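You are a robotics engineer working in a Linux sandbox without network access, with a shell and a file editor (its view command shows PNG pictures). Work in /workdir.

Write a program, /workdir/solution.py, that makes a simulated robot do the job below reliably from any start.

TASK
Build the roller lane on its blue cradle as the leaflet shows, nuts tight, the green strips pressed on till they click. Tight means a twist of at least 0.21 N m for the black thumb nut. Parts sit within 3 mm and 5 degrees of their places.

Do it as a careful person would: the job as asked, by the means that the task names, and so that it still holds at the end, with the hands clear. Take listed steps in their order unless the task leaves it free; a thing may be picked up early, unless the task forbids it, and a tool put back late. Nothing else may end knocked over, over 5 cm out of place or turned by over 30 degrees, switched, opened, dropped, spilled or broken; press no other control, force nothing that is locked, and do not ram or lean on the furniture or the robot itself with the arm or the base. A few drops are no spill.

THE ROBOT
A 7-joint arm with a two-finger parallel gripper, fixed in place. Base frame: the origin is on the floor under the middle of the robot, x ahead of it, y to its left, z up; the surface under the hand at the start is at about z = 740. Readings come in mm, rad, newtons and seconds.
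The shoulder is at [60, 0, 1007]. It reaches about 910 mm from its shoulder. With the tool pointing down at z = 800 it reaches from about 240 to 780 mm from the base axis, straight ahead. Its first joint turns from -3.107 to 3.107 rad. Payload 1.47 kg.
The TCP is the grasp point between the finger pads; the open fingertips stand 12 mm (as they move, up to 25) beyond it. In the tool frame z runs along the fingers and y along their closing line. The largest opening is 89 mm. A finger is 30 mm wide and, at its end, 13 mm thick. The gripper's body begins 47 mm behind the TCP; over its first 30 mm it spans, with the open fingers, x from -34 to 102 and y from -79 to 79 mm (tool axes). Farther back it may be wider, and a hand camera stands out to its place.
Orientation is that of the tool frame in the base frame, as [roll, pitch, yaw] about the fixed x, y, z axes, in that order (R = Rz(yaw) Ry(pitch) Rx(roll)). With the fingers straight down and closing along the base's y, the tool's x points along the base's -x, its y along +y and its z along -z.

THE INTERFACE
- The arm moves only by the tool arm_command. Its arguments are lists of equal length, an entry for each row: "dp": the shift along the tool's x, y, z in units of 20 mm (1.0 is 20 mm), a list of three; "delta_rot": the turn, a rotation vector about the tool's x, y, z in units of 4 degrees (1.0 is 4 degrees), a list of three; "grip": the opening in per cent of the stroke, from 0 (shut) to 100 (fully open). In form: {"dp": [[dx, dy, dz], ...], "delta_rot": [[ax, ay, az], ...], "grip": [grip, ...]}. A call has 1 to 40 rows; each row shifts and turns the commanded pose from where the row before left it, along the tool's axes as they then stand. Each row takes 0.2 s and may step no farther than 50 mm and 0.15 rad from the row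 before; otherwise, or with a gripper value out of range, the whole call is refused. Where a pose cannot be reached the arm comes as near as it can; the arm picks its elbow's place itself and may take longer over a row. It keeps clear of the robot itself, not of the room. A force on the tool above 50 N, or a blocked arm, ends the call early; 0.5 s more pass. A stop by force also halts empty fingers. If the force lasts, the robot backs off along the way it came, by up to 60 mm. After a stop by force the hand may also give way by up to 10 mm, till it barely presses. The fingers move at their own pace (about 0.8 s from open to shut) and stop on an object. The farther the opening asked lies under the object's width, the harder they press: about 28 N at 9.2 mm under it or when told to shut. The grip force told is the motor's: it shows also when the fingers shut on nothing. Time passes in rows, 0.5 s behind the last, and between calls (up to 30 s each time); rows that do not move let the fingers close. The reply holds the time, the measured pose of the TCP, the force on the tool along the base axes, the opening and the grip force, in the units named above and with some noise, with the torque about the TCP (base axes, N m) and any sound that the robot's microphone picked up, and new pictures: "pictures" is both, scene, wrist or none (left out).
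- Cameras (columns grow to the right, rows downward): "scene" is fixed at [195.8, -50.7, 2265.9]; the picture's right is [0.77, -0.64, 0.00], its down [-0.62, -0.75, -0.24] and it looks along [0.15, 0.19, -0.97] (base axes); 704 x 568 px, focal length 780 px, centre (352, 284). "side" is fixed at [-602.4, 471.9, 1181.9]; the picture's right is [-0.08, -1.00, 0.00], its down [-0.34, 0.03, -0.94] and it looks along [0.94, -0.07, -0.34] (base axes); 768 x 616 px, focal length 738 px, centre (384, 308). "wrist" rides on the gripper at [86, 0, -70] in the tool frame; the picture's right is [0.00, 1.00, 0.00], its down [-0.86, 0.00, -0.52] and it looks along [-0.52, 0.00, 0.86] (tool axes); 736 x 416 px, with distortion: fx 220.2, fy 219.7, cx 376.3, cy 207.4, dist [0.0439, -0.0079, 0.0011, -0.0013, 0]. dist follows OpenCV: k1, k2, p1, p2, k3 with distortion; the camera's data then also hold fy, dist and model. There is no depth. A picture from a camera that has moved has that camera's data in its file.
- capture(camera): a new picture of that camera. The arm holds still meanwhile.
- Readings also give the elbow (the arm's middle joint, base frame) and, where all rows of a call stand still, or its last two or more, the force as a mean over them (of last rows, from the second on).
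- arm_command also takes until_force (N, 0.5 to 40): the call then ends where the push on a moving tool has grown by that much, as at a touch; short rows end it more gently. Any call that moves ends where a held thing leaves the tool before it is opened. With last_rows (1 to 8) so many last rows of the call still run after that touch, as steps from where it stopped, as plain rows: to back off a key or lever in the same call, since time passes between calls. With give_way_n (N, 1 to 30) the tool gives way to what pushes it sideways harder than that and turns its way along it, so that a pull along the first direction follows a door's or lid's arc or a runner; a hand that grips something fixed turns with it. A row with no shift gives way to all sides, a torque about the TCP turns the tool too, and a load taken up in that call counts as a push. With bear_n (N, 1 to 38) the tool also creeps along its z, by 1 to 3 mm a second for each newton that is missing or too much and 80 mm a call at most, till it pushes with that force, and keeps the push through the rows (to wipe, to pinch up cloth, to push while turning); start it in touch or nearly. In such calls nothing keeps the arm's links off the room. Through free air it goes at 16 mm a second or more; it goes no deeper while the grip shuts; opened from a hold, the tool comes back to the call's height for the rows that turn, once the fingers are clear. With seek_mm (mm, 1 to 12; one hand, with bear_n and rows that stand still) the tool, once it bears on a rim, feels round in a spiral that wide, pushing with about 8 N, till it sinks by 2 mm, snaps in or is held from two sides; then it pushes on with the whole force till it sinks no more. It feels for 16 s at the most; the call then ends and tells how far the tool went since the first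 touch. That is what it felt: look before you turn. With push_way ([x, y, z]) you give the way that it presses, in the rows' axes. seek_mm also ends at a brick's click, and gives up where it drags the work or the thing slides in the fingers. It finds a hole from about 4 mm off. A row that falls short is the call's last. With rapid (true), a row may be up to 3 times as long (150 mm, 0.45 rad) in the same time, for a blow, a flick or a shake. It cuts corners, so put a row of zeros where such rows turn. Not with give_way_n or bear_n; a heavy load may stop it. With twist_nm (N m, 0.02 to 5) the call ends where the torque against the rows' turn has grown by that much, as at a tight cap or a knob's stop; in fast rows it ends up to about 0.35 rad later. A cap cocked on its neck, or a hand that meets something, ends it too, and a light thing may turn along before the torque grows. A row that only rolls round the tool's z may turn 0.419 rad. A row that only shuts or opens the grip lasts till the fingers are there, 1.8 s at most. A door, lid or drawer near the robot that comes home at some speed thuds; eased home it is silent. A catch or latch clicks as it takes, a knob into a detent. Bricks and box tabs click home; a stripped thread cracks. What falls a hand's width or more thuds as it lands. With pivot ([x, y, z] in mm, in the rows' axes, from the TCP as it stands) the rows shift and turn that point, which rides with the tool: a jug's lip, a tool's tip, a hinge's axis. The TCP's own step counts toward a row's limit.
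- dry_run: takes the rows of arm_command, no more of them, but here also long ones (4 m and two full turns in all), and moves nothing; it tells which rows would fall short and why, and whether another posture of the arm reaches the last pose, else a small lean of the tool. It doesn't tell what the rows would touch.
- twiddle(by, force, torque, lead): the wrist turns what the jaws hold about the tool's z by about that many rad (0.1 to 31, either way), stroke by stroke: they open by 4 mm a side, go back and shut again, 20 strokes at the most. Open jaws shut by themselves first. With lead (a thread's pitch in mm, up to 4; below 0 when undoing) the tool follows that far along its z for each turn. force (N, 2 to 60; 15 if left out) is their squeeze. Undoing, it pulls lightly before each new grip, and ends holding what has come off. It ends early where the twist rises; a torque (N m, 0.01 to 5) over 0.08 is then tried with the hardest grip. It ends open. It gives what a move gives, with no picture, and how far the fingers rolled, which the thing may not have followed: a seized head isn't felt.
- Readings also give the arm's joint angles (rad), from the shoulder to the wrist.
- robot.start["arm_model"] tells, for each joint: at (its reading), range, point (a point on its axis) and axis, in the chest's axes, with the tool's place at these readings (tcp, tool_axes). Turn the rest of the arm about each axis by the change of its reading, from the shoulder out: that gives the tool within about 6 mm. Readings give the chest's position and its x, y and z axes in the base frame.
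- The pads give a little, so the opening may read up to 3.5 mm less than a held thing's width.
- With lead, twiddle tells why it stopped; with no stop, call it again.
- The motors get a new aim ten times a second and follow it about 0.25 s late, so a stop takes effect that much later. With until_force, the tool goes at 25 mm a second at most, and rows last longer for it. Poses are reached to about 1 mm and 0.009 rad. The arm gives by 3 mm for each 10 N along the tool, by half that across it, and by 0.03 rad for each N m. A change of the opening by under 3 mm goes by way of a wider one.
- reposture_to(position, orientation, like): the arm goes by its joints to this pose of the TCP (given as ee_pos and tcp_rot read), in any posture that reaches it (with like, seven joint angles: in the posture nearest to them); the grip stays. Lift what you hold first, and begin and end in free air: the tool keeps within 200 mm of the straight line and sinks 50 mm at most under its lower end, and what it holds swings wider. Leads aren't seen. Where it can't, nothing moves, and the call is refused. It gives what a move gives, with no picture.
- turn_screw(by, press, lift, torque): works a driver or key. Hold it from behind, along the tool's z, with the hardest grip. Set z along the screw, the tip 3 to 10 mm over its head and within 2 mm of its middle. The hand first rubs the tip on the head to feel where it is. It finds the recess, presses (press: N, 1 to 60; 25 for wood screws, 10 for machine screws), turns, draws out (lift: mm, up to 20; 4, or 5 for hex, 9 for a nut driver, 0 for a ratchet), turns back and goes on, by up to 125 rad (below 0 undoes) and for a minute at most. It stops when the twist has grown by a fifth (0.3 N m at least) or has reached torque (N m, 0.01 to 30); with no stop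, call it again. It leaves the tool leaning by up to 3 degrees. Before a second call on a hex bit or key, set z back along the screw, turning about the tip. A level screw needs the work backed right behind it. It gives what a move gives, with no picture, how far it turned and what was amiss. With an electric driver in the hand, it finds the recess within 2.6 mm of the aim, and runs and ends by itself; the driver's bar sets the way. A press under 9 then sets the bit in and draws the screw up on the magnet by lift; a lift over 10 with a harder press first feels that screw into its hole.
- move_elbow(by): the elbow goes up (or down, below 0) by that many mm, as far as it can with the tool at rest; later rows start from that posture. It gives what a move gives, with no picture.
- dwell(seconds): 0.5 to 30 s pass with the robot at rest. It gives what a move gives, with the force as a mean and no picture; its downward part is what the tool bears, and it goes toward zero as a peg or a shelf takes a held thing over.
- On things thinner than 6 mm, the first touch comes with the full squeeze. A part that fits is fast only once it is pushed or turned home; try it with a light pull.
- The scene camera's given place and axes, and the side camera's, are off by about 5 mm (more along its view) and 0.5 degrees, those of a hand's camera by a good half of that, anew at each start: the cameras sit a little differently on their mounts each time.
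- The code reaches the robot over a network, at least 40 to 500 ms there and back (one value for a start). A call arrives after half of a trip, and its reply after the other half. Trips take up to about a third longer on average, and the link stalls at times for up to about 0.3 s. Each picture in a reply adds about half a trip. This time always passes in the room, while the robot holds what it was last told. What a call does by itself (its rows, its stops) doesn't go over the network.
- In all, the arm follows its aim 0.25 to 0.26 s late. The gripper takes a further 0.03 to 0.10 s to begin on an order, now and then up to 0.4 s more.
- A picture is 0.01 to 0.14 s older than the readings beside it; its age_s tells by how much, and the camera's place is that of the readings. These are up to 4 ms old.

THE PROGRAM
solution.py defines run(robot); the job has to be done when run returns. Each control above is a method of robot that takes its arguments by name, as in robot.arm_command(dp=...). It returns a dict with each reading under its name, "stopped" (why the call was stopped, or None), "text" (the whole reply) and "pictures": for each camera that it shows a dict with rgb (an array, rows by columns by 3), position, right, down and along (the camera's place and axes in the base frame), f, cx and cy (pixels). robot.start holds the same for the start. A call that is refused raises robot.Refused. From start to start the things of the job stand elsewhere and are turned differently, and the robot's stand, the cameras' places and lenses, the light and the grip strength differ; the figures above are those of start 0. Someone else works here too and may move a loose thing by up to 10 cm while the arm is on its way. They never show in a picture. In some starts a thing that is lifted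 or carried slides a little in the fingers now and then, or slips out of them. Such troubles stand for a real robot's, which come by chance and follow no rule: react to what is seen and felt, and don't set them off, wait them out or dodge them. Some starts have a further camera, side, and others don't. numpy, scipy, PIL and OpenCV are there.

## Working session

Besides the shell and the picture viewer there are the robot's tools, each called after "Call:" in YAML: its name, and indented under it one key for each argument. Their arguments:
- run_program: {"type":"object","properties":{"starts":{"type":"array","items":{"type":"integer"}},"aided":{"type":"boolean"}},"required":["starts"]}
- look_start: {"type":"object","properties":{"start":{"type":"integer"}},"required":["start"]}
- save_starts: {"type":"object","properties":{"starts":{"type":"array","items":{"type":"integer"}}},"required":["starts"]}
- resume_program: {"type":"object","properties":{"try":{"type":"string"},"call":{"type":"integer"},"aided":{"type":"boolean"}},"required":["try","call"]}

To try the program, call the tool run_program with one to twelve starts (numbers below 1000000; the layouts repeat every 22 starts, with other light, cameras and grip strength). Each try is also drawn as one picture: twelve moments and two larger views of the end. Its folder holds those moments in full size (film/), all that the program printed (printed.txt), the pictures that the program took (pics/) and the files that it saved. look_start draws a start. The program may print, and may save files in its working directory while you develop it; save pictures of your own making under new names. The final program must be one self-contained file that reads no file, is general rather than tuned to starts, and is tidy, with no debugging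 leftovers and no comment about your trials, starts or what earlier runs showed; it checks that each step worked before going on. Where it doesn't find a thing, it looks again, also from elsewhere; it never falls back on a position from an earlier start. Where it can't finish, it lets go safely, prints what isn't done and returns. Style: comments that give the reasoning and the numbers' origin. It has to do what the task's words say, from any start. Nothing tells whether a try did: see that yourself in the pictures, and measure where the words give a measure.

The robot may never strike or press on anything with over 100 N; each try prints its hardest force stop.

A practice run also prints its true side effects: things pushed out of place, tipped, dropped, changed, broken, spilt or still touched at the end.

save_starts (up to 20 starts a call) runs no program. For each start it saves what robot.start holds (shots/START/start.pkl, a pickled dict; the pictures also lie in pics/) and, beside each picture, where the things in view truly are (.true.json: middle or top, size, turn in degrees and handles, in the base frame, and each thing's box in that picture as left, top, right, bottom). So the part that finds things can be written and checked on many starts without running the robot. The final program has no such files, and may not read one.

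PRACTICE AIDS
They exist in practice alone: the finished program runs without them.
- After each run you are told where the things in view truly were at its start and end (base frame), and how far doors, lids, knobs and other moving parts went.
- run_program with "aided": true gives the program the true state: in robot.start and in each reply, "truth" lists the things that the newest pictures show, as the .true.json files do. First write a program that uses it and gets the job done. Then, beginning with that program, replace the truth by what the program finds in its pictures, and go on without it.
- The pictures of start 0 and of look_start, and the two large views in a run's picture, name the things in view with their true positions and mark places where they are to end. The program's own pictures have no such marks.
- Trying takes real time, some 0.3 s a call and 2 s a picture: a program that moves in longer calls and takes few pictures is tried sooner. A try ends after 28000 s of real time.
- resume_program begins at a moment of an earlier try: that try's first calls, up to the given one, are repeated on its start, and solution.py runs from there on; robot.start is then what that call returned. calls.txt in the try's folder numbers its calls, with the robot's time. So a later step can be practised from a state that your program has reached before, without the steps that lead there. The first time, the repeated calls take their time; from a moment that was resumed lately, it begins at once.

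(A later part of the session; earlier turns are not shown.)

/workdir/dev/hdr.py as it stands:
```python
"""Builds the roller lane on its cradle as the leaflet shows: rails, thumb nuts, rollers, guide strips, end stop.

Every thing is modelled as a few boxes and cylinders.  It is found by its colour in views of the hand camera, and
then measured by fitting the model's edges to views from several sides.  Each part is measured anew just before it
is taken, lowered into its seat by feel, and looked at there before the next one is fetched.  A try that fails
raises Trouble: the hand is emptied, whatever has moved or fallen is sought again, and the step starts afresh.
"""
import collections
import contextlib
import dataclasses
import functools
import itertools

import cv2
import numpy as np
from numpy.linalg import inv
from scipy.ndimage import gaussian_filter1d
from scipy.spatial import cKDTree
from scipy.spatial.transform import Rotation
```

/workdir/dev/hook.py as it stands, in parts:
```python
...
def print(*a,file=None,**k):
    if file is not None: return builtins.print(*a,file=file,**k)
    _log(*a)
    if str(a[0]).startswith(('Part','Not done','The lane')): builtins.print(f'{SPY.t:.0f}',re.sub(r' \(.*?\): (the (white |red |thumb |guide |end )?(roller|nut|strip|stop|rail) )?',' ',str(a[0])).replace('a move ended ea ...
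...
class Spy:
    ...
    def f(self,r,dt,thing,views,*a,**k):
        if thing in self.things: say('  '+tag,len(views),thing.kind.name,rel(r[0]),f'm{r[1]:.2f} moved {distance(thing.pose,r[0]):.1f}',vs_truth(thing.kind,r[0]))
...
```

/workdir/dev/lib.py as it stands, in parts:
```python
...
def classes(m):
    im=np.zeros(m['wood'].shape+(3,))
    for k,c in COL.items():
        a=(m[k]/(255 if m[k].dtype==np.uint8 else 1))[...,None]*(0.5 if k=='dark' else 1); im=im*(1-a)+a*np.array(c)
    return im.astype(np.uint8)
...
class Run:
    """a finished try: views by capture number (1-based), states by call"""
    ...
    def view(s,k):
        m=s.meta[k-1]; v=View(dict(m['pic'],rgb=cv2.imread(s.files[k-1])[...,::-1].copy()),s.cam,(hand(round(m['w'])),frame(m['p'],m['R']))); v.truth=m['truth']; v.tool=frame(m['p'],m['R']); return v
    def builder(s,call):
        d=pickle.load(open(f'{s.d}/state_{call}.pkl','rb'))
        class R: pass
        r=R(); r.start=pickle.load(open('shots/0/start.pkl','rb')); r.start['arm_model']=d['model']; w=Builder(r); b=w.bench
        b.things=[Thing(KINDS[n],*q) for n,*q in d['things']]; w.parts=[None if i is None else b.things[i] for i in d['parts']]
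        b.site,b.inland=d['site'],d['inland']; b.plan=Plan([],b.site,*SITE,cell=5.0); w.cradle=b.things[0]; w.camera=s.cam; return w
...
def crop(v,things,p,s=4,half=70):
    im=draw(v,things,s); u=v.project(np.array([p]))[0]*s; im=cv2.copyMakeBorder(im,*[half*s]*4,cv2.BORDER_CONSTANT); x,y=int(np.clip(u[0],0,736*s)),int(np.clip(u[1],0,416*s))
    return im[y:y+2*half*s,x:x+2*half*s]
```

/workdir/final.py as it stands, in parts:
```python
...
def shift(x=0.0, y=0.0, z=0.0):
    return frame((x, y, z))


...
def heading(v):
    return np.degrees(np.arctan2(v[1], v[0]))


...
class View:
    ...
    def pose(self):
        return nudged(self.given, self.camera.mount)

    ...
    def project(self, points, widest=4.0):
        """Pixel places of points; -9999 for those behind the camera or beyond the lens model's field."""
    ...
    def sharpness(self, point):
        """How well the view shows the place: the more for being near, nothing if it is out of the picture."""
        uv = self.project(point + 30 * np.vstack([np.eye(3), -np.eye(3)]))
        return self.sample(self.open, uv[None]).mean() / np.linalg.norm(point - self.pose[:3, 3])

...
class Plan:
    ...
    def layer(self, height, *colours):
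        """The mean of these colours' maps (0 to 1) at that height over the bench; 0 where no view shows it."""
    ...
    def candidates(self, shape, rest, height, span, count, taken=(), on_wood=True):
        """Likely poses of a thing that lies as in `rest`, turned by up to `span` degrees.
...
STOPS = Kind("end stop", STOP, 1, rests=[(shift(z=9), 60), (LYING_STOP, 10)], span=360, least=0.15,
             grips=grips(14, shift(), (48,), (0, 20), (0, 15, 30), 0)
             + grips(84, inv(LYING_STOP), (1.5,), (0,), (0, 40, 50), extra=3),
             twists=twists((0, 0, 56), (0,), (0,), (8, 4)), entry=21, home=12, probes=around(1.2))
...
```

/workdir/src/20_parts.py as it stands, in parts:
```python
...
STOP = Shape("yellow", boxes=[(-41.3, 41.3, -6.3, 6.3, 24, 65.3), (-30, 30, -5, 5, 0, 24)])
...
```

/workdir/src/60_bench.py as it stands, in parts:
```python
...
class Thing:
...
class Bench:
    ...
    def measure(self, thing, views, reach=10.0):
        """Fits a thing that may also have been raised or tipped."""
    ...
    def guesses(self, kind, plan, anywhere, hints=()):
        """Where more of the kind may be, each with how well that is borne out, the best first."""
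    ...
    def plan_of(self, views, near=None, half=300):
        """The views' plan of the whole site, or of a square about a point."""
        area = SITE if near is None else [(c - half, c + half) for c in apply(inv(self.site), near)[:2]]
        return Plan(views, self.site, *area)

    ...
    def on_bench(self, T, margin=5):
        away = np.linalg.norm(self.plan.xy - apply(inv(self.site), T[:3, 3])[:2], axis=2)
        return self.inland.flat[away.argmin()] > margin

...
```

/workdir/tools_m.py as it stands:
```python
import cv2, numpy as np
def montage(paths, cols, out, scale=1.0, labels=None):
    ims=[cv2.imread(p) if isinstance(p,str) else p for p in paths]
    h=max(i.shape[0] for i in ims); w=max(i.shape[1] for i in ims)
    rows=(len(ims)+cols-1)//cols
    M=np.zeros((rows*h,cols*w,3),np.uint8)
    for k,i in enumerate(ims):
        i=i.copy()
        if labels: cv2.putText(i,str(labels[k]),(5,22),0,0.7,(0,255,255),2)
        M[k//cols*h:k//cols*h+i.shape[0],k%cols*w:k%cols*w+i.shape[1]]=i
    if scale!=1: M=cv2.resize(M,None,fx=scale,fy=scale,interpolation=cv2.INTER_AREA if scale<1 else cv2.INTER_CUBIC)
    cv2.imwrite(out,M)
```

```bash
cd /workdir; cat src/80_build.py; cat dev/lib.py; cat tmp/t2.py tmp/t5.py
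```

```text
# ---------------------------------------------------------------- building the lane

THREAD_PITCH = 1.25            # M8; a nut sinks by this much in a turn
TIGHT = (0.31, 0.31, 0.27)     # N m: the 0.21 asked and room for the reading's noise; less if the pads slip first
SEEK = 3.5                     # how far a part that is caught feels round: twice the error of the pictures
TRIES = 12                     # for each part


def sits(thing, seat, slack=0.0):
    """Whether the thing is in its seat, or at most `slack` over it.

    Studs, slots and the pocket leave a part 1 mm of play, and one that has missed them lies at least
    5 mm off.  The limits lie between the two, as pictures tell a place to about 1.5 mm."""
    off = inv(seat) @ thing.pose
    axis = 2 if thing.kind is NUTS else 0              # a nut or a roller may stand at any turn about its own axis
    aligned = off[axis, axis] if len(thing.kind.turns) == 1 else abs(off[axis, axis])
    return np.linalg.norm(off[:2, 3]) < 4 and -4 < off[2, 3] < slack + 3 and aligned > np.cos(np.radians(4)) \
        and (off[2, 2] > 0.99 or thing.kind in (WHITES, REDS))


class Builder(Worker):
    """The leaflet's steps, each checked before the next."""

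    def __init__(self, robot):
        super().__init__(robot)
        self.parts = [None] * len(STEPS)               # the thing that each step has built in
        self.amiss = False                             # the last try failed, so the cradle is measured anew

    def seat(self, step):
        return self.cradle.pose @ STEPS[step][1]

    def clear_lane(self):
        """Puts by whatever would be in the way of the lane, or could hardly be got at beside it."""
        bench = self.bench
        for thing in bench.loose():
            if thing.kind is RAILS or thing not in bench.things \
                    or gap(thing.kind.shape, thing.pose, LANE, self.cradle.pose, 45) >= 45:
                continue
            turn = max(step for step, (kind, _) in enumerate(STEPS) if kind is thing.kind)
            ghosts = [Thing(STEPS[step][0], self.seat(step)) for step in range(turn)]
            in_the_way = any(gap(thing.kind.shape, thing.pose, t.kind.shape, t.pose) < 5 for t in ghosts)
            bench.things += ghosts
            grasp = None if in_the_way else self.plan(thing, [thing.pose], 2 * AWKWARD)
            del bench.things[-len(ghosts):]
            if grasp is None or grasp.cost > AWKWARD and self.plan(thing, [thing.pose], grasp.cost - 2):
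                self.put_by(thing)

    def insert(self, seat):
        """Lowers the held part into its seat by feel; where it is caught, tries a little to the side."""
        arm, thing, kind = self.arm, self.held, self.held.kind
        clear = kind.entry + 9 + kind.sag              # allows for a slide in the fingers that was not seen
        agreement, share = self.bench.match(self.cradle, [self.carry(seat, clear + 5)])
        if share > 0.12 and agreement < 0.15 and not self.amiss:
            raise Trouble("the cradle is not where it was")

        def height():
            self.check_hold()
            return thing.pose[2, 3] - seat[2, 3]

        for x, y in kind.probes:
            arm.settle(lifted(seat @ shift(x, y), clear) @ self.grip, 6)
            arm.feel(-clear - 11, 10 if kind is STRIPS else 5)
            if kind is STRIPS:
                # One that has clicked also holds against a light pull; one that has not comes up with it.
                thing.fast = "snap" in str(arm.reply.get("heard")) or height() < kind.home and arm.feel(6, 5)
            elif kind.home < height() < kind.entry + 9:
                arm.seek(SEEK)
                arm.feel(-max(height(), 0) - 4, 7)
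            if thing.fast if kind is STRIPS else height() < kind.home:
                return
            if height() >= kind.entry + 9:
                raise Trouble(f"the {kind.name} has slid in the fingers, or something lies in its seat")
            arm.move(lifted(arm.aim, clear - height()), 6)
        raise Trouble(f"the {kind.name} does not go into its seat")

    def roll(self, degrees, sink=0.0, **how):
        """Turns the tool about its own axis, in rows just under the 0.419 rad that are allowed."""
        n = int(abs(degrees) / 23) + 1
        return self.arm.rows([self.arm.aim @ shift(z=sink * k / n) @ spin(2, degrees * k / n)
                              for k in range(1, n + 1)], **how)

    def tighten(self, nut):
        """Runs the nut down in long strokes with a light grip, then twists it tight."""
        arm = self.arm
        # The pads then cover 8 mm of the head, and stay over the rail's teeth till the nut is down.
        top = nut.pose[:3, 3] + 61 * UP
        T = hand_down(top, self.toward_robot(top))
        arm.jaws(39)
        self.travel(lifted(T, 25))
        arm.settle(lifted(T, 15))
        arm.lower(15)
        for _ in range(9):                             # 7.4 mm of thread are 7.4 strokes of 290 degrees
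            self.roll(-145 - arm.roll)
            # Asked 3.5 mm under the head's width, the pads slip on it before the thread can come to harm.
            arm.jaws(26.5)
            seated = self.roll(290, THREAD_PITCH * 290 / 360, twist_nm=0.1)
            arm.jaws(39)
            if seated:
                break
        self.roll(-60 - arm.roll)
        for torque in TIGHT:
            arm.note(self.robot.twiddle(by=20, force=15, torque=torque, lead=THREAD_PITCH))
            arm.aim, arm.opening = arm.pose, arm.width
            nut.fast = "torque asked" in str(arm.reply["stopped"])
            if nut.fast:
                break
        arm.move(lifted(arm.aim, 30), 8)

    def inspect(self, thing, step):
        """Looks how the thing sits at its seat."""
        bench, kind = self.bench, thing.kind
        # It is sought first in the seat itself, turned the way it went in.
        turn = min(kind.turns, key=lambda turn: angle_between(self.seat(step) @ spin(2, turn), thing.pose))
        thing.pose = self.seat(step) @ spin(2, turn)
        for away in (170, 220):
            views = self.look_closely(thing, away)
            if kind in (RAILS, NUTS):
                self.track_cradle(views)
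            thing.pose, agreement = bench.measure(thing, views)
            if agreement > 0.3 and sits(thing, self.seat(step)):
                return
        if agreement < 0.4:
            self.lose(thing, "is not in its seat")
        raise Trouble(f"the {kind.name} does not sit right")

    def check_rollers(self):
        """The strips will lock the rollers in, so first all must still be in their slots."""
        views = [view for x in (-80, 80) for view in self.look_about(apply(self.cradle.pose, (x, 0, 37)), 190)]
        self.track_cradle(views)
        for step, thing in enumerate(self.parts):
            if STEPS[step][0] in (WHITES, REDS):
                thing.pose, agreement = self.bench.measure(thing, views, 4)
                if agreement < 0.3 or not sits(thing, self.seat(step)):
                    thing.fitted, self.parts[step] = False, None
                    self.inspect(thing, step)
                    thing.fitted, self.parts[step] = True, thing

    def stand_up(self, strip):
        """Stands a strip that has fallen over across the lane, on two nuts.

        That takes a quarter turn about its length and leaves the hand level, for which there is room
        only so high over the bench.  Let go 10 degrees short of upright, it settles by itself."""
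        views = self.look_closely(strip)
        T = self.bench.measure(strip, views)[0]
        T = T if T[2, 1] > 0 else T @ spin(2, 180)
        # A seam runs along its flank 6 mm from the groove's side, which has to end up below.
        strip.pose = T @ inv(LYING_STRIP) @ spin(2, 180 * np.argmax(seam_depths(T, views))) @ LYING_STRIP
        goal = self.pick(strip, [self.cradle.pose @ shift(x, y, 64) @ spin(2, yaw) @ spin(0, 10)
                                 for x in (-100, 100) for y in (-30, 30) for yaw in (90, 270)], RISKY)
        if goal is None:
            self.put_by(strip)
            raise Trouble("the strip had to be laid down and taken anew")
        self.put_down(goal)
        strip.pose = goal @ spin(0, -10)

    def bring(self, step):
        """Fetches a part for the step, and leaves it in its seat."""
        kind, seat = STEPS[step][0], self.seat(step)
        parts = sorted(self.bench.loose(kind), key=lambda t: np.linalg.norm(t.middle - seat[:3, 3]))
        if not parts:
            raise Trouble(f"no {kind.name} was found")
        seats = [seat @ spin(2, turn) for turn in kind.turns]
        # A part that lies on the lane must go first.  Else one with a plain grasp does, which frees the others.
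        if gap(kind.shape, parts[0].pose, LANE, self.cradle.pose) > 0:
            grasps = [self.plan(t, seats, AWKWARD) for t in parts]
            parts = [parts[np.argmin([max(g.cost, 2) if g else np.inf for g in grasps])]]
        thing = parts[0]
        if kind is STRIPS and thing.pose[2, 2] < 0.7:
            self.stand_up(thing)
        goal = self.pick(thing, seats, np.inf if thing.put_by or kind is STOPS else AWKWARD)
        if goal is None:
            self.put_by(thing)
            raise Trouble(f"the {kind.name} had to be laid down and taken anew")
        self.insert(goal)
        self.let_go()
        # If it went in somewhat to one side, then the feeling round has dragged the cradle along.
        if np.linalg.norm((thing.pose - goal)[:2, 3]) > 2.5:
            self.track_cradle(self.look_about(self.cradle.middle, 230))
            goal = self.seat(step) @ inv(seat) @ goal
        # The seat has centred it, but only the touch has told its height.
        thing.pose = lifted(goal, max(thing.pose[2, 3] - goal[2, 3], 7 if kind is NUTS else 0))
        return thing

    def install(self, step):
        """One try at a step."""
        bench, kind = self.bench, STEPS[step][0]
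        if bench.missing(kind):
            self.search()
        if kind is RAILS:
            self.clear_lane()
        for other in bench.loose():
            if other.kind is not kind and gap(other.kind.shape, other.pose, kind.shape, self.seat(step)) < 5:
                self.put_by(other)
        if kind is STRIPS and STEPS[step - 1][0] is not STRIPS:
            self.check_rollers()
        # After a mishap the part may be in place already, or the nut on its thread.
        there = [t for t in bench.loose(kind)
                 if sits(t, self.seat(step), 8 if kind is NUTS else 0) and (t.fast or kind is not STRIPS)]
        thing = there[0] if there else self.bring(step)
        if kind is NUTS:
            self.tighten(thing)
        self.inspect(thing, step)
        if kind is NUTS and not thing.fast:
            raise Trouble("the nut does not get tight")
        thing.fitted, self.parts[step] = True, thing

    def build(self):
        """Goes on with the first step that is not done, and sets things right after each try that fails."""
        failures = collections.Counter()
        while None in self.parts and max(failures.values(), default=0) < TRIES:
            step = self.parts.index(None)
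            try:
                self.empty_hand()
                if not self.cradle:
                    self.survey()
                elif self.amiss:
                    self.track_cradle(self.look_about(self.cradle.middle, 230))
                    if failures[step] in (3, 5):       # something may lie in the way that is thought to be elsewhere
                        self.search()
                self.install(step)
                self.amiss = False
            except (Trouble, self.robot.Refused) as trouble:
                print(f"Part {step + 1} ({STEPS[step][0].name}): {trouble}.")
                failures[step] += 1
                self.amiss = True

    def withdraw(self):
        """Leaves the hand empty and well over the bench."""
        with contextlib.suppress(Trouble, self.robot.Refused):
            if self.held and self.holds():
                self.put_down(next(self.havens))
        with contextlib.suppress(Trouble, self.robot.Refused):
            if self.held:
                self.arm.feel(BENCH - self.held.pose[2, 3], 4, 4)
                self.let_go()
            self.arm.move(lifted(self.arm.aim, max(1, BENCH + 200 - self.arm.aim[2, 3])))


def run(robot):
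    builder = Builder(robot)
    try:
        builder.build()
    finally:
        builder.withdraw()
    undone = [f"{step + 1} ({kind.name})" for step, (kind, _) in enumerate(STEPS) if not builder.parts[step]]
    print("Not done: parts " + ", ".join(undone) + "." if undone else "The lane is built.")
import pickle,glob,sys,time
sys.path.insert(0,'/workdir')
for f in ['dev/hdr.py']+sorted(glob.glob('src/*.py')): exec(compile(open(f).read(),f,'exec'))
from tools_m import montage
cv2.setNumThreads(1)
np.set_printoptions(suppress=True,precision=2,linewidth=200)
def mkviews(V,cam):
    return [View(v['pic'],cam,(hand(round(v['w'])),frame(v['p'],v['R']))) for v in V]
COL=dict(wood=(30,60,110),tan=(90,170,220),brass=(0,140,255),pale=(255,255,255),dark=(200,0,200),blue=(255,80,0),green=(0,255,0),red=(0,0,255),yellow=(0,255,255))
def classes(m):
    im=np.zeros(m['wood'].shape+(3,))
    for k,c in COL.items():
        a=(m[k]/(255 if m[k].dtype==np.uint8 else 1))[...,None]*(0.5 if k=='dark' else 1); im=im*(1-a)+a*np.array(c)
    return im.astype(np.uint8)
def draw(v,things,s=1,im=None):
    if im is None: im=cv2.resize((255*(v.rgb[...,::-1]/255)**0.75).astype(np.uint8),None,fx=s,fy=s,interpolation=cv2.INTER_CUBIC)
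    for sh,T in things:
        o=Outline(v,sh,T)
        for (x,y),r in zip((o.uv+0.5)*s-0.5,o.rim): cv2.circle(im,(int(x*16),int(y*16)),12,(0,255,255) if r else (255,0,255),-1,cv2.LINE_AA,4)
    return im
OFFS={'cradle':shift(x=37,z=17.5),'rail':shift(y=-8,z=17),'guide strip':shift(z=11),'end stop':spin(2,90)@shift(z=33),'thumb nut':shift(z=22)}
KINDS={k.name:k for k in SOUGHT+[CRADLES,HOLDERS]}
class Run:
    """a finished try: views by capture number (1-based), states by call"""
    def __init__(s,name):
        s.d='runs/'+name; s.meta=pickle.load(open(s.d+'/meta.pkl','rb')); s.cam=Camera()
        s.files=sorted(glob.glob(s.d+'/pics/*_wrist.png'),key=lambda f:int(f.split('/')[-1].split('_')[0]))[-len(s.meta):]
        try: c=pickle.load(open(s.d+'/cal.pkl','rb')); s.cam.mount,s.cam.votes=c['mount'],c['votes']
        except Exception: pass
    def view(s,k):
        m=s.meta[k-1]; v=View(dict(m['pic'],rgb=cv2.imread(s.files[k-1])[...,::-1].copy()),s.cam,(hand(round(m['w'])),frame(m['p'],m['R']))); v.truth=m['truth']; v.tool=frame(m['p'],m['R']); return v
    def builder(s,call):
        d=pickle.load(open(f'{s.d}/state_{call}.pkl','rb'))
        class R: pass
        r=R(); r.start=pickle.load(open('shots/0/start.pkl','rb')); r.start['arm_model']=d['model']; w=Builder(r); b=w.bench
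        b.things=[Thing(KINDS[n],*q) for n,*q in d['things']]; w.parts=[None if i is None else b.things[i] for i in d['parts']]
        b.site,b.inland=d['site'],d['inland']; b.plan=Plan([],b.site,*SITE,cell=5.0); w.cradle=b.things[0]; w.camera=s.cam; return w
def true_pose(v,kind,near):
    c=[t for t in v.truth if kind.name.split()[-1] in t['name']]
    if not c: return None
    t=min(c,key=lambda t:np.linalg.norm(t['centre']-near[:3,3])); off=OFFS.get(kind.name,np.eye(4))
    return min((frame(t['centre'])@spin(2,t['yaw']+a)@inv(off) for a in (0,180)),key=lambda T:angle_between(T,near))
def crop(v,things,p,s=4,half=70):
    im=draw(v,things,s); u=v.project(np.array([p]))[0]*s; im=cv2.copyMakeBorder(im,*[half*s]*4,cv2.BORDER_CONSTANT); x,y=int(np.clip(u[0],0,736*s)),int(np.clip(u[1],0,416*s))
    return im[y:y+2*half*s,x:x+2*half*s]
exec(open('dev/lib.py').read())
r=Run('030_start247'); w=r.builder(40); b=w.bench
V=[r.view(k) for k in range(2,13)]
plan=b.plan_of(V)
wood,tan=plan.layer(9,'wood','tan')
C=plan.candidates(TRAY,np.eye(4),9,180,3)
print([(round(s,2),(inv(b.site)@T)[:3,3],heading((inv(b.site)@T)[:3,0])) for s,T in C])
for s,T in C:
    P,a=b.measure(Thing(TRAYS,T),V); print((inv(b.site)@P)[:3,3],a)
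im=np.vstack([np.uint8(255*wood),np.uint8(255*tan)])[::-1]
k=max(range(len(V)),key=lambda k:V[k].sharpness(apply(b.site,(-320,60,9))))
v=V[k]
out=np.vstack([np.hstack([v.rgb[...,::-1],classes(v.maps)]),cv2.resize(cv2.cvtColor(np.hstack([np.uint8(255*wood),np.uint8(255*tan)]),cv2.COLOR_GRAY2BGR),(1472,420))])
cv2.imwrite('tmp/a.png',out)
exec(open('dev/lib.py').read())
import re
part=int(sys.argv[1])
for d in sorted(glob.glob('runs/02[367]*')+glob.glob('runs/030*'))[part::2]:
    r=Run(d[5:]); call=min(int(f.split('_')[-1][:-4]) for f in glob.glob(d+'/state_*.pkl')); w=r.builder(call); b=w.bench
    L=open(d+'/log.txt').read(); n=int(re.search(r' p(\d+) discover',L)[1]); nv=int(re.search(r'discover (\d+)',L)[1])
    known=list(b.things); b.things=b.things[:1]
    V=[r.view(k) for k in range(n-nv+1,n+1)]; plan=b.plan_of(V); out=d[-3:]
    for kind in SOUGHT:
        G=b.guesses(kind,plan,False); good=[];bad=[]
        for q,t in G: (good if any(k.kind is kind and np.linalg.norm(k.middle-t.middle)<15 for k in known) else bad).append(q)
        out+=f" | {kind.name.split()[-1][:4]} {min(good,default=0):.2f}{'' if len(good)==kind.count else '*'}/{max(bad,default=0):.2f}"
        b.things+=[t for q,t in G[:kind.count] if q>kind.least]
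    print(out,flush=True)
```

```bash
cd /workdir; export OMP_NUM_THREADS=1 OPENBLAS_NUM_THREADS=1; head -40 runs/031_start262/log.txt | cut -c1-220; cat > tmp/t6.py <<'E'
exec(open('dev/lib.py').read())
r=Run('031_start262'); call=min(int(f.split('_')[-1][:-4]) for f in glob.glob(r.d+'/state_*.pkl')); w=r.builder(call); b=w.bench
V=[r.view(k) for k in range(2,13)]
p=np.array([639,194,790.])
ks=sorted(range(len(V)),key=lambda k:-V[k].sharpness(p))[:3]
rows=[]
for k in ks:
    v=V[k]; rows.append(np.hstack([v.rgb[...,::-1],classes(v.maps)]))
    u=v.project(p[None])[0].astype(int)
    rgb=cv2.GaussianBlur(v.rgb.astype(np.float32),(0,0),0.6)+5
    print(k,u,r.cam.tint,r.cam.level)
cv2.imwrite('tmp/a.png',np.vstack(rows))
E
python tmp/t6.py
```

```text
71 #28 p12 discover 11 False 23s missing {'end stop': 1}
       cradle [-1.6 -5.8 -0.6] y-0.0 p-0.0 r-0.0
       rail [ -8.8 147.9  -0.3] y-1.2 p-0.1 r0.2
       rail [ 21.1 244.5  -0.4] y-168.5 p0.1 r-0.0
       leaflet [-10.  331.5   6.1] y-0.2 p-0.1 r59.8
       guide strip [417.7  53.4  -1.7] y102.0 p0.0 r-3.8
       guide strip [353.1 107.2  -1.5] y90.8 p-0.0 r-3.3
       red roller [-249.9  -25.9   19.7] y32.0 p-0.7 r0.1
       red roller [-273.6  130.2   22.1] y90.0 p0.1 r0.0
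       white roller [-295.9  249.6   11.7] y161.1 p0.2 r0.0
       white roller [-431.4  161.6   12. ] y108.7 p0.1 r0.1
       white roller [-407.8   59.7   18.7] y2.1 p11.1 r-0.1
       white roller [-417.1  -50.5   12.1] y100.2 p0.0 r0.1
       white roller [-146.2  -65.5   11. ] y90.8 p0.0 r0.1
       white roller [-257.9 -117.6   11.4] y24.6 p-0.3 r0.1
       thumb nut [ 229.7 -108.4   -0.8] y0.0 p-0.1 r0.0
       thumb nut [302.9 -23.3  -1. ] y-0.0 p-0.1 r-0.0
       thumb nut [243.5 255.3  -0.9] y-0.0 p-0.1 r0.0
       thumb nut [258.9  32.4  -0.9] y0.0 p-0.2 r0.0
       tray [-296.6   59.1    0.5] y0.0 p-0.2 r-0.0
71 #28 p12 SEARCH None
115 #41 p18   follow 6 tray [-296.6   59.     0.5] y0.0 p-0.2 r-0.1 m0.77 moved 0.1 
115 #41 p18 discover 6 False 0s missing {'end stop': 1}
115 #41 p18   guesses end stop []
115 #41 p18 mount [0.4 5.1 2.4] [-0.05, -0.24, -0.09] [0.26, -0.44]
115 #41 p18 ==== STEP 1 rail
115 #41 p18 PICK white roller [-146.2  -65.5   11. ] y90.8 p0.0 r0.1
131 #49 p21   measure 3 white roller [-145.6  -65.5   11. ] y90.7 p0.1 r0.1 m0.85 moved 0.6 
131 #49 p21   plan white roller [ 0.   0.  17.5] dir [-0.0, -0.0, -1.0] 26 cost 5.6 roll 18 1.2s
137 #53 p22   follow 1 white roller [-145.6  -66.6   11. ] y90.7 p0.1 r0.1 m0.65 moved 1.1 
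137 #53 p22   measure 4 white roller [-145.6  -65.3   11. ] y90.7 p0.0 r0.1 m0.74 moved 0.2 
148 #60 p22   feel False [-146.4  -64.    32.2] y90.9 p0.2 r0.2 F [0.2, 1.2, -0.5] M [-0.03, 0.01, 0.0]
148 #60 p22 PUT DOWN [-495.  -30.   11.] y120.0 p-0.0 r0.0
157 #63 p22   feel False [-494.9  -29.4   30.4] y119.8 p0.1 r0.1 F [0.2, -0.6, -0.5] M [-0.02, -0.02, -0.03]
157 #64 p23   slide [-1.5  0.   0. ] 0 deg planned 
164 #69 p23   feel True [-494.9  -29.7   11.8] y119.8 p0.2 r0.1 F [0.7, 0.5, 0.8] M [0.02, -0.01, 0.01]
167 #71 p23 PICK rail [ -8.8 147.9  -0.3] y-1.2 p-0.1 r0.2
180 #80 p26   measure 3 rail [ -8.6 147.6   0. ] y-1.1 p-0.1 r0.1 m0.98 moved 0.5 
180 #80 p26   follow 3 tray [-296.8   59.     0.3] y-0.0 p-0.2 r-0.0 m0.76 moved 0.3 
186 #84 p27   follow 1 rail [ -8.7 147.7   0. ] y-1.2 p-0.1 r0.2 m0.97 moved 0.1 
9 [674 289] [ 0.26 -0.44] 114.82139
4 [233 155] [ 0.26 -0.44] 114.82139
2 [547 181] [ 0.26 -0.44] 114.82139
```

View /workdir/tmp/a.png

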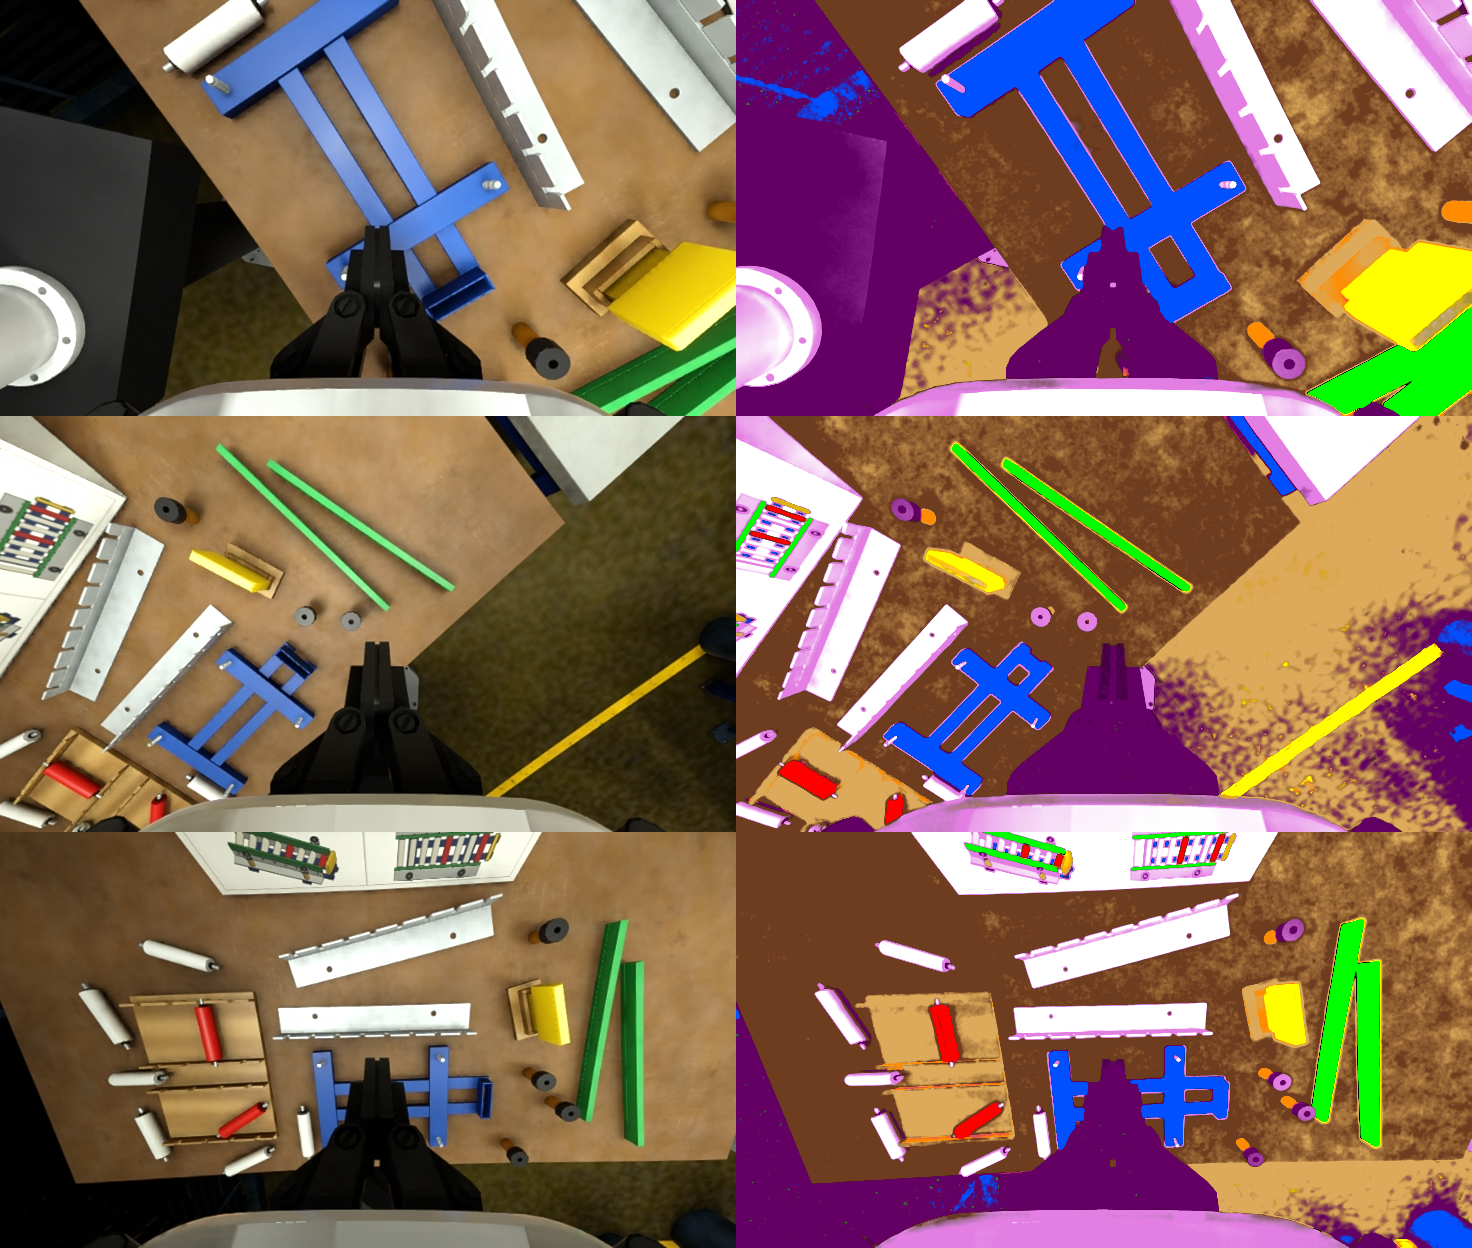

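```bash
cd /workdir; export OMP_NUM_THREADS=1 OPENBLAS_NUM_THREADS=1; cat src/20_parts.py; cat > tmp/t6.py <<'E'
exec(open('dev/lib.py').read())
r=Run('031_start262'); call=min(int(f.split('_')[-1][:-4]) for f in glob.glob(r.d+'/state_*.pkl')); w=r.builder(call); b=w.bench
V=[r.view(k) for k in range(2,13)]
p=np.array([639,194,790.])
plan=b.plan_of(V,p,100)
rows=[]
for h in (30,45,60,68,75):
    y,wd=plan.layer(h,'yellow','wood')
    rows.append(np.vstack([y,wd]))
    print(h,[(round(s,2),T[:3,3]) for s,T in plan.candidates(STOP,shift(z=9),h,360,3)])
im=cv2.resize(np.uint8(255*np.hstack(rows)),None,fx=4,fy=4,interpolation=cv2.INTER_NEAREST)
ks=sorted(range(len(V)),key=lambda k:-V[k].sharpness(p))[:5]
cr=[]
for k in ks:
    v=V[k]; u=v.project(p[None])[0].astype(int)
    def c(a): 
        a=cv2.copyMakeBorder(a,70,70,70,70,cv2.BORDER_CONSTANT); return cv2.resize(a[u[1]:u[1]+140,u[0]:u[0]+140],(268,268))
    cr.append(np.vstack([c(v.rgb[...,::-1].copy()),c(cv2.cvtColor(v.maps['yellow'],cv2.COLOR_GRAY2BGR))]))
cr=np.hstack(cr)
im=cv2.resize(cv2.cvtColor(im,cv2.COLOR_GRAY2BGR),(cr.shape[1],536))
cv2.imwrite('tmp/a.png',np.vstack([im,cr]))
E
python tmp/t6.py
```

```text
# ---------------------------------------------------------------- the kit
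# All sizes were measured in close pictures of the hand camera.

def mirrored(boxes):
    """The boxes together with their mirror images across y = 0."""
    return list(boxes) + [(x0, x1, -y1, -y0, z0, z1) for x0, x1, y0, y1, z0, z1 in boxes]


# The cradle's frame lies on the bench midway between the four studs, with x toward the pocket.
STUDS = [(-100, -79), (100, 79), (100, -79), (-100, 79)]
CRADLE = Shape("blue",
               boxes=[(-116, -84, -96, 96, 0, 16), (84, 116, -96, 96, 0, 16),
                      (170.7, 186.5, -33.4, 33.4, 7.5, 28.5)]
               + mirrored([(-84, 84, 14, 36, 0, 14), (116, 190, 14, 36, 0, 7.5)]),
               cylinders=[(2, (x, y, 0), 4, 16, 35) for x, y in STUDS], painted=7)

# A rail's frame lies under its flange, midway between the two holes.
SLOTS = np.arange(-140, 141, 40)
TEETH = np.r_[-160, (SLOTS[:, None] + (-3.5, 3.5)).ravel(), 160].reshape(-1, 2)
RAIL = Shape("pale",
             boxes=[(-160, 160, -31, 15, 0, 3), (-160, 160, -31, -28, 0, 18)]
             + [(x0, x1, -31, -28, 18, 34) for x0, x1 in TEETH],
             holes=[((x, 0, 3), 4.6) for x in (-100, 100)])

ROLLER = [(0, (0, 0, 0), r, -half, half) for r, half in ((11, 43), (4.6, 47), (3, 56))]   # body, hub, axle
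WHITE_ROLLER = Shape("pale", cylinders=ROLLER, painted=1, step=3)
RED_ROLLER = Shape("red", cylinders=ROLLER, painted=1, step=3)
NUT_HEAD, NUT_STEM = (2, (0, 0, 0), 15, 30, 44), (2, (0, 0, 0), 9.5, 0, 30)
NUT = Shape("dark", cylinders=[NUT_HEAD, NUT_STEM], painted=1, step=3,
            coat=Shape("brass", cylinders=[NUT_STEM, NUT_HEAD], painted=1, step=3))
STRIP = Shape("green", boxes=[(-160, 160, -5, 5, 0, 22)])
# The stop is a plate of 84 x 14 x 42 on a tongue.  Its rounded edges take 0.7 mm off its outline.
STOP = Shape("yellow", boxes=[(-41.3, 41.3, -6.3, 6.3, 24, 65.3), (-30, 30, -5, 5, 0, 24)])

# Things that are only to be kept clear of.
HOLDER = Shape(boxes=[(-45, 45, -25, 25, -9, 0), (-38, 38, -11, 11, 0, 15)])      # in the stop's frame
TRAY = Shape("tan", boxes=[(-95, 95, -135, 135, 0, 9)]
             + mirrored([(-95, 95, y - 2, y + 2, 9, 26.6) for y in (22, 122)]))
LEAFLET = Shape("pale", boxes=[(-210, 210, 0, 300, -3, 0)], step=8)
LEAFLET_LEAN = spin(0, 62)
30 [(np.float64(0.49), array([637.65, 198.17, 749.85]))]
45 [(np.float64(0.4), array([641.89, 189.69, 749.87]))]
60 [(np.float64(0.5), array([644.01, 183.32, 749.89])), (np.float64(0.35), array([605.83, 170.59, 749.85])), (np.float64(0.28), array([605.82, 204.53, 749.79]))]
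68 [(np.float64(0.42), array([644.01, 179.08, 749.89])), (np.float64(0.32), array([601.59, 170.59, 749.84])), (np.float64(0.27), array([599.46, 202.41, 749.78]))]
75 [(np.float64(0.36), array([646.13, 176.96, 749.9 ])), (np.float64(0.29), array([650.37, 227.87, 749.81])), (np.float64(0.28), array([599.47, 168.47, 749.84]))]
```

View /workdir/tmp/a.png

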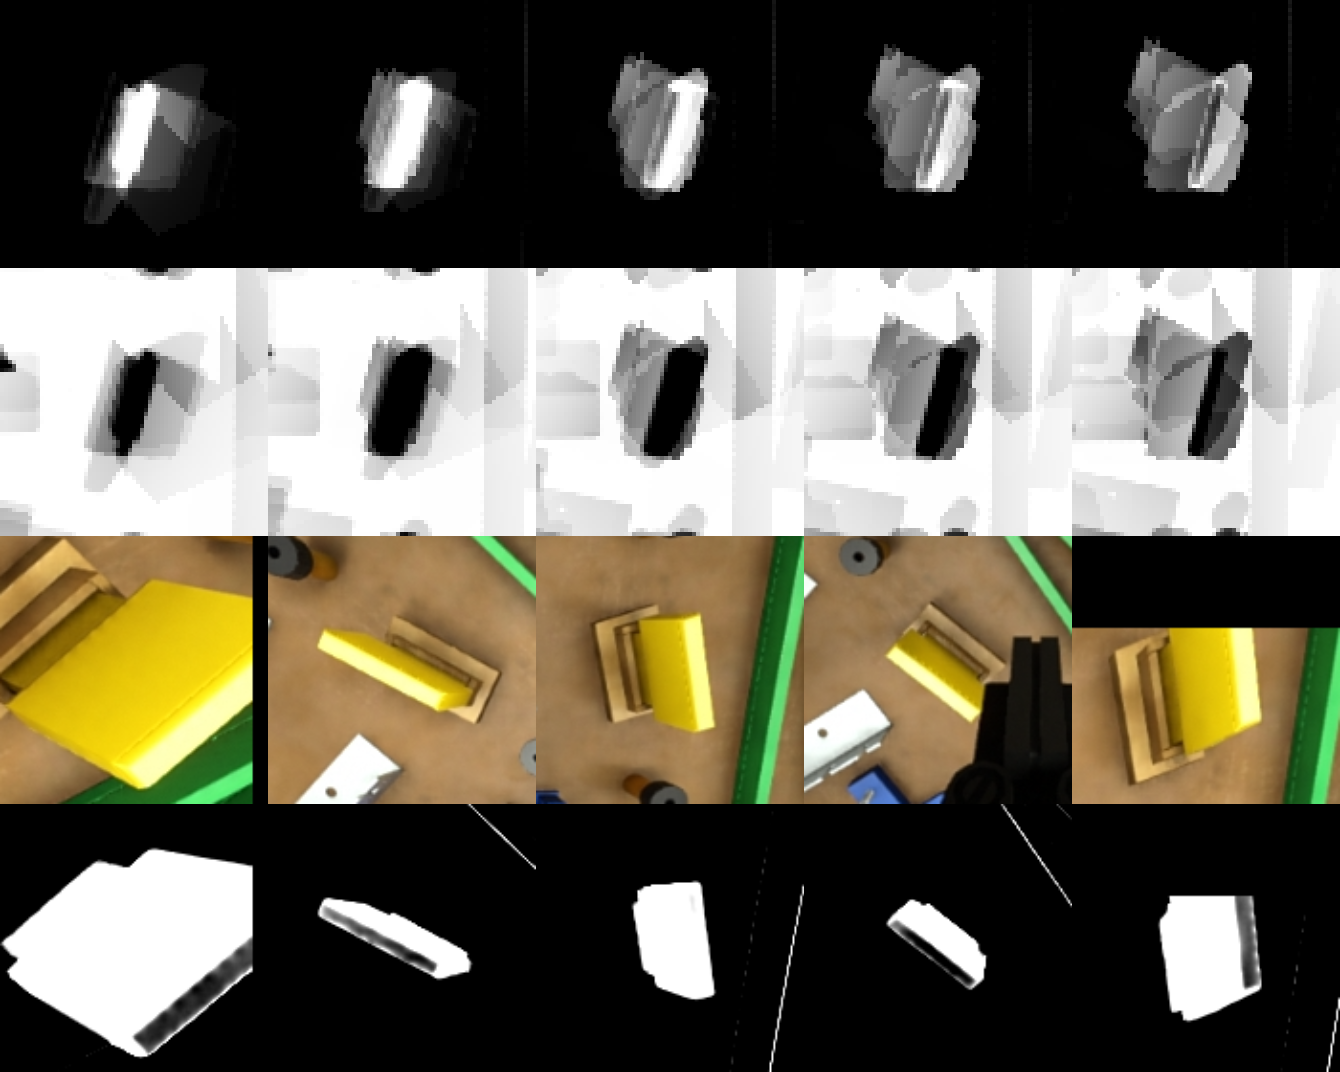

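```bash
cd /workdir; export OMP_NUM_THREADS=1 OPENBLAS_NUM_THREADS=1; cat > tmp/t6.py <<'E'
exec(open('dev/lib.py').read())
r=Run('031_start262'); call=min(int(f.split('_')[-1][:-4]) for f in glob.glob(r.d+'/state_*.pkl')); w=r.builder(call); b=w.bench
V=[r.view(k) for k in range(2,13)]
p=np.array([639,194,790.])
plan=b.plan_of(V)
for s,T in plan.candidates(STOP,shift(z=9),60,360,3):
    P,a=b.measure(Thing(STOPS,T),V)
    print(round(s,2),T[:3,3],heading(T[:3,0]),'->',P[:3,3],heading(P[:3,0]),P[2,2],a,b.on_bench(T))
print([(q,t.pose[:3,3]) for q,t in b.guesses(STOPS,plan,False)])
v=V[9]; 
for k in (9,4,2):
    v=V[k]; u=v.project(np.array([[639,194,815.]]))[0].astype(int); print(v.rgb[u[1],u[0]])
s,T=plan.candidates(STOP,shift(z=9),60,360,3)[0]; P,a=b.measure(Thing(STOPS,T),V)
ks=sorted(range(len(V)),key=lambda k:-V[k].sharpness(p))[:4]
im=np.hstack([crop(V[k],[(STOP,P)],p,s=3,half=70) for k in ks])
inl=cv2.cvtColor(np.uint8(np.clip(b.inland*3,0,255))[::-1],cv2.COLOR_GRAY2BGR)
cv2.imwrite('tmp/a.png',np.vstack([im,cv2.resize(inl,(im.shape[1],900))]))
E
python tmp/t6.py
```

```text
0.49 [643.9  181.09 749.89] 54.007722967218626 -> [643.29 185.17 752.23] 61.74355714683401 0.995409861798669 0.21784405504152965 False
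0.34 [601.48 172.6  749.84] -26.992181597928795 -> [596.17 175.52 749.  ] -25.381689792806956 0.9999999974559655 0.13274635454631148 True
0.28 [607.84 204.42 749.79] 45.00774634627184 -> [610.12 199.69 759.27] 44.2231820642284 0.999393688947656 0.10633359741876285 False
[(np.float64(0.10704958218768222), array([643.29, 185.17, 752.23])), (np.float64(0.04553828523490267), array([596.17, 175.52, 749.  ])), (np.float64(0.029503736019334505), array([610.12, 199.69, 759.27]))]
[255 255 179]
[255 255 176]
[255 255 147]
```

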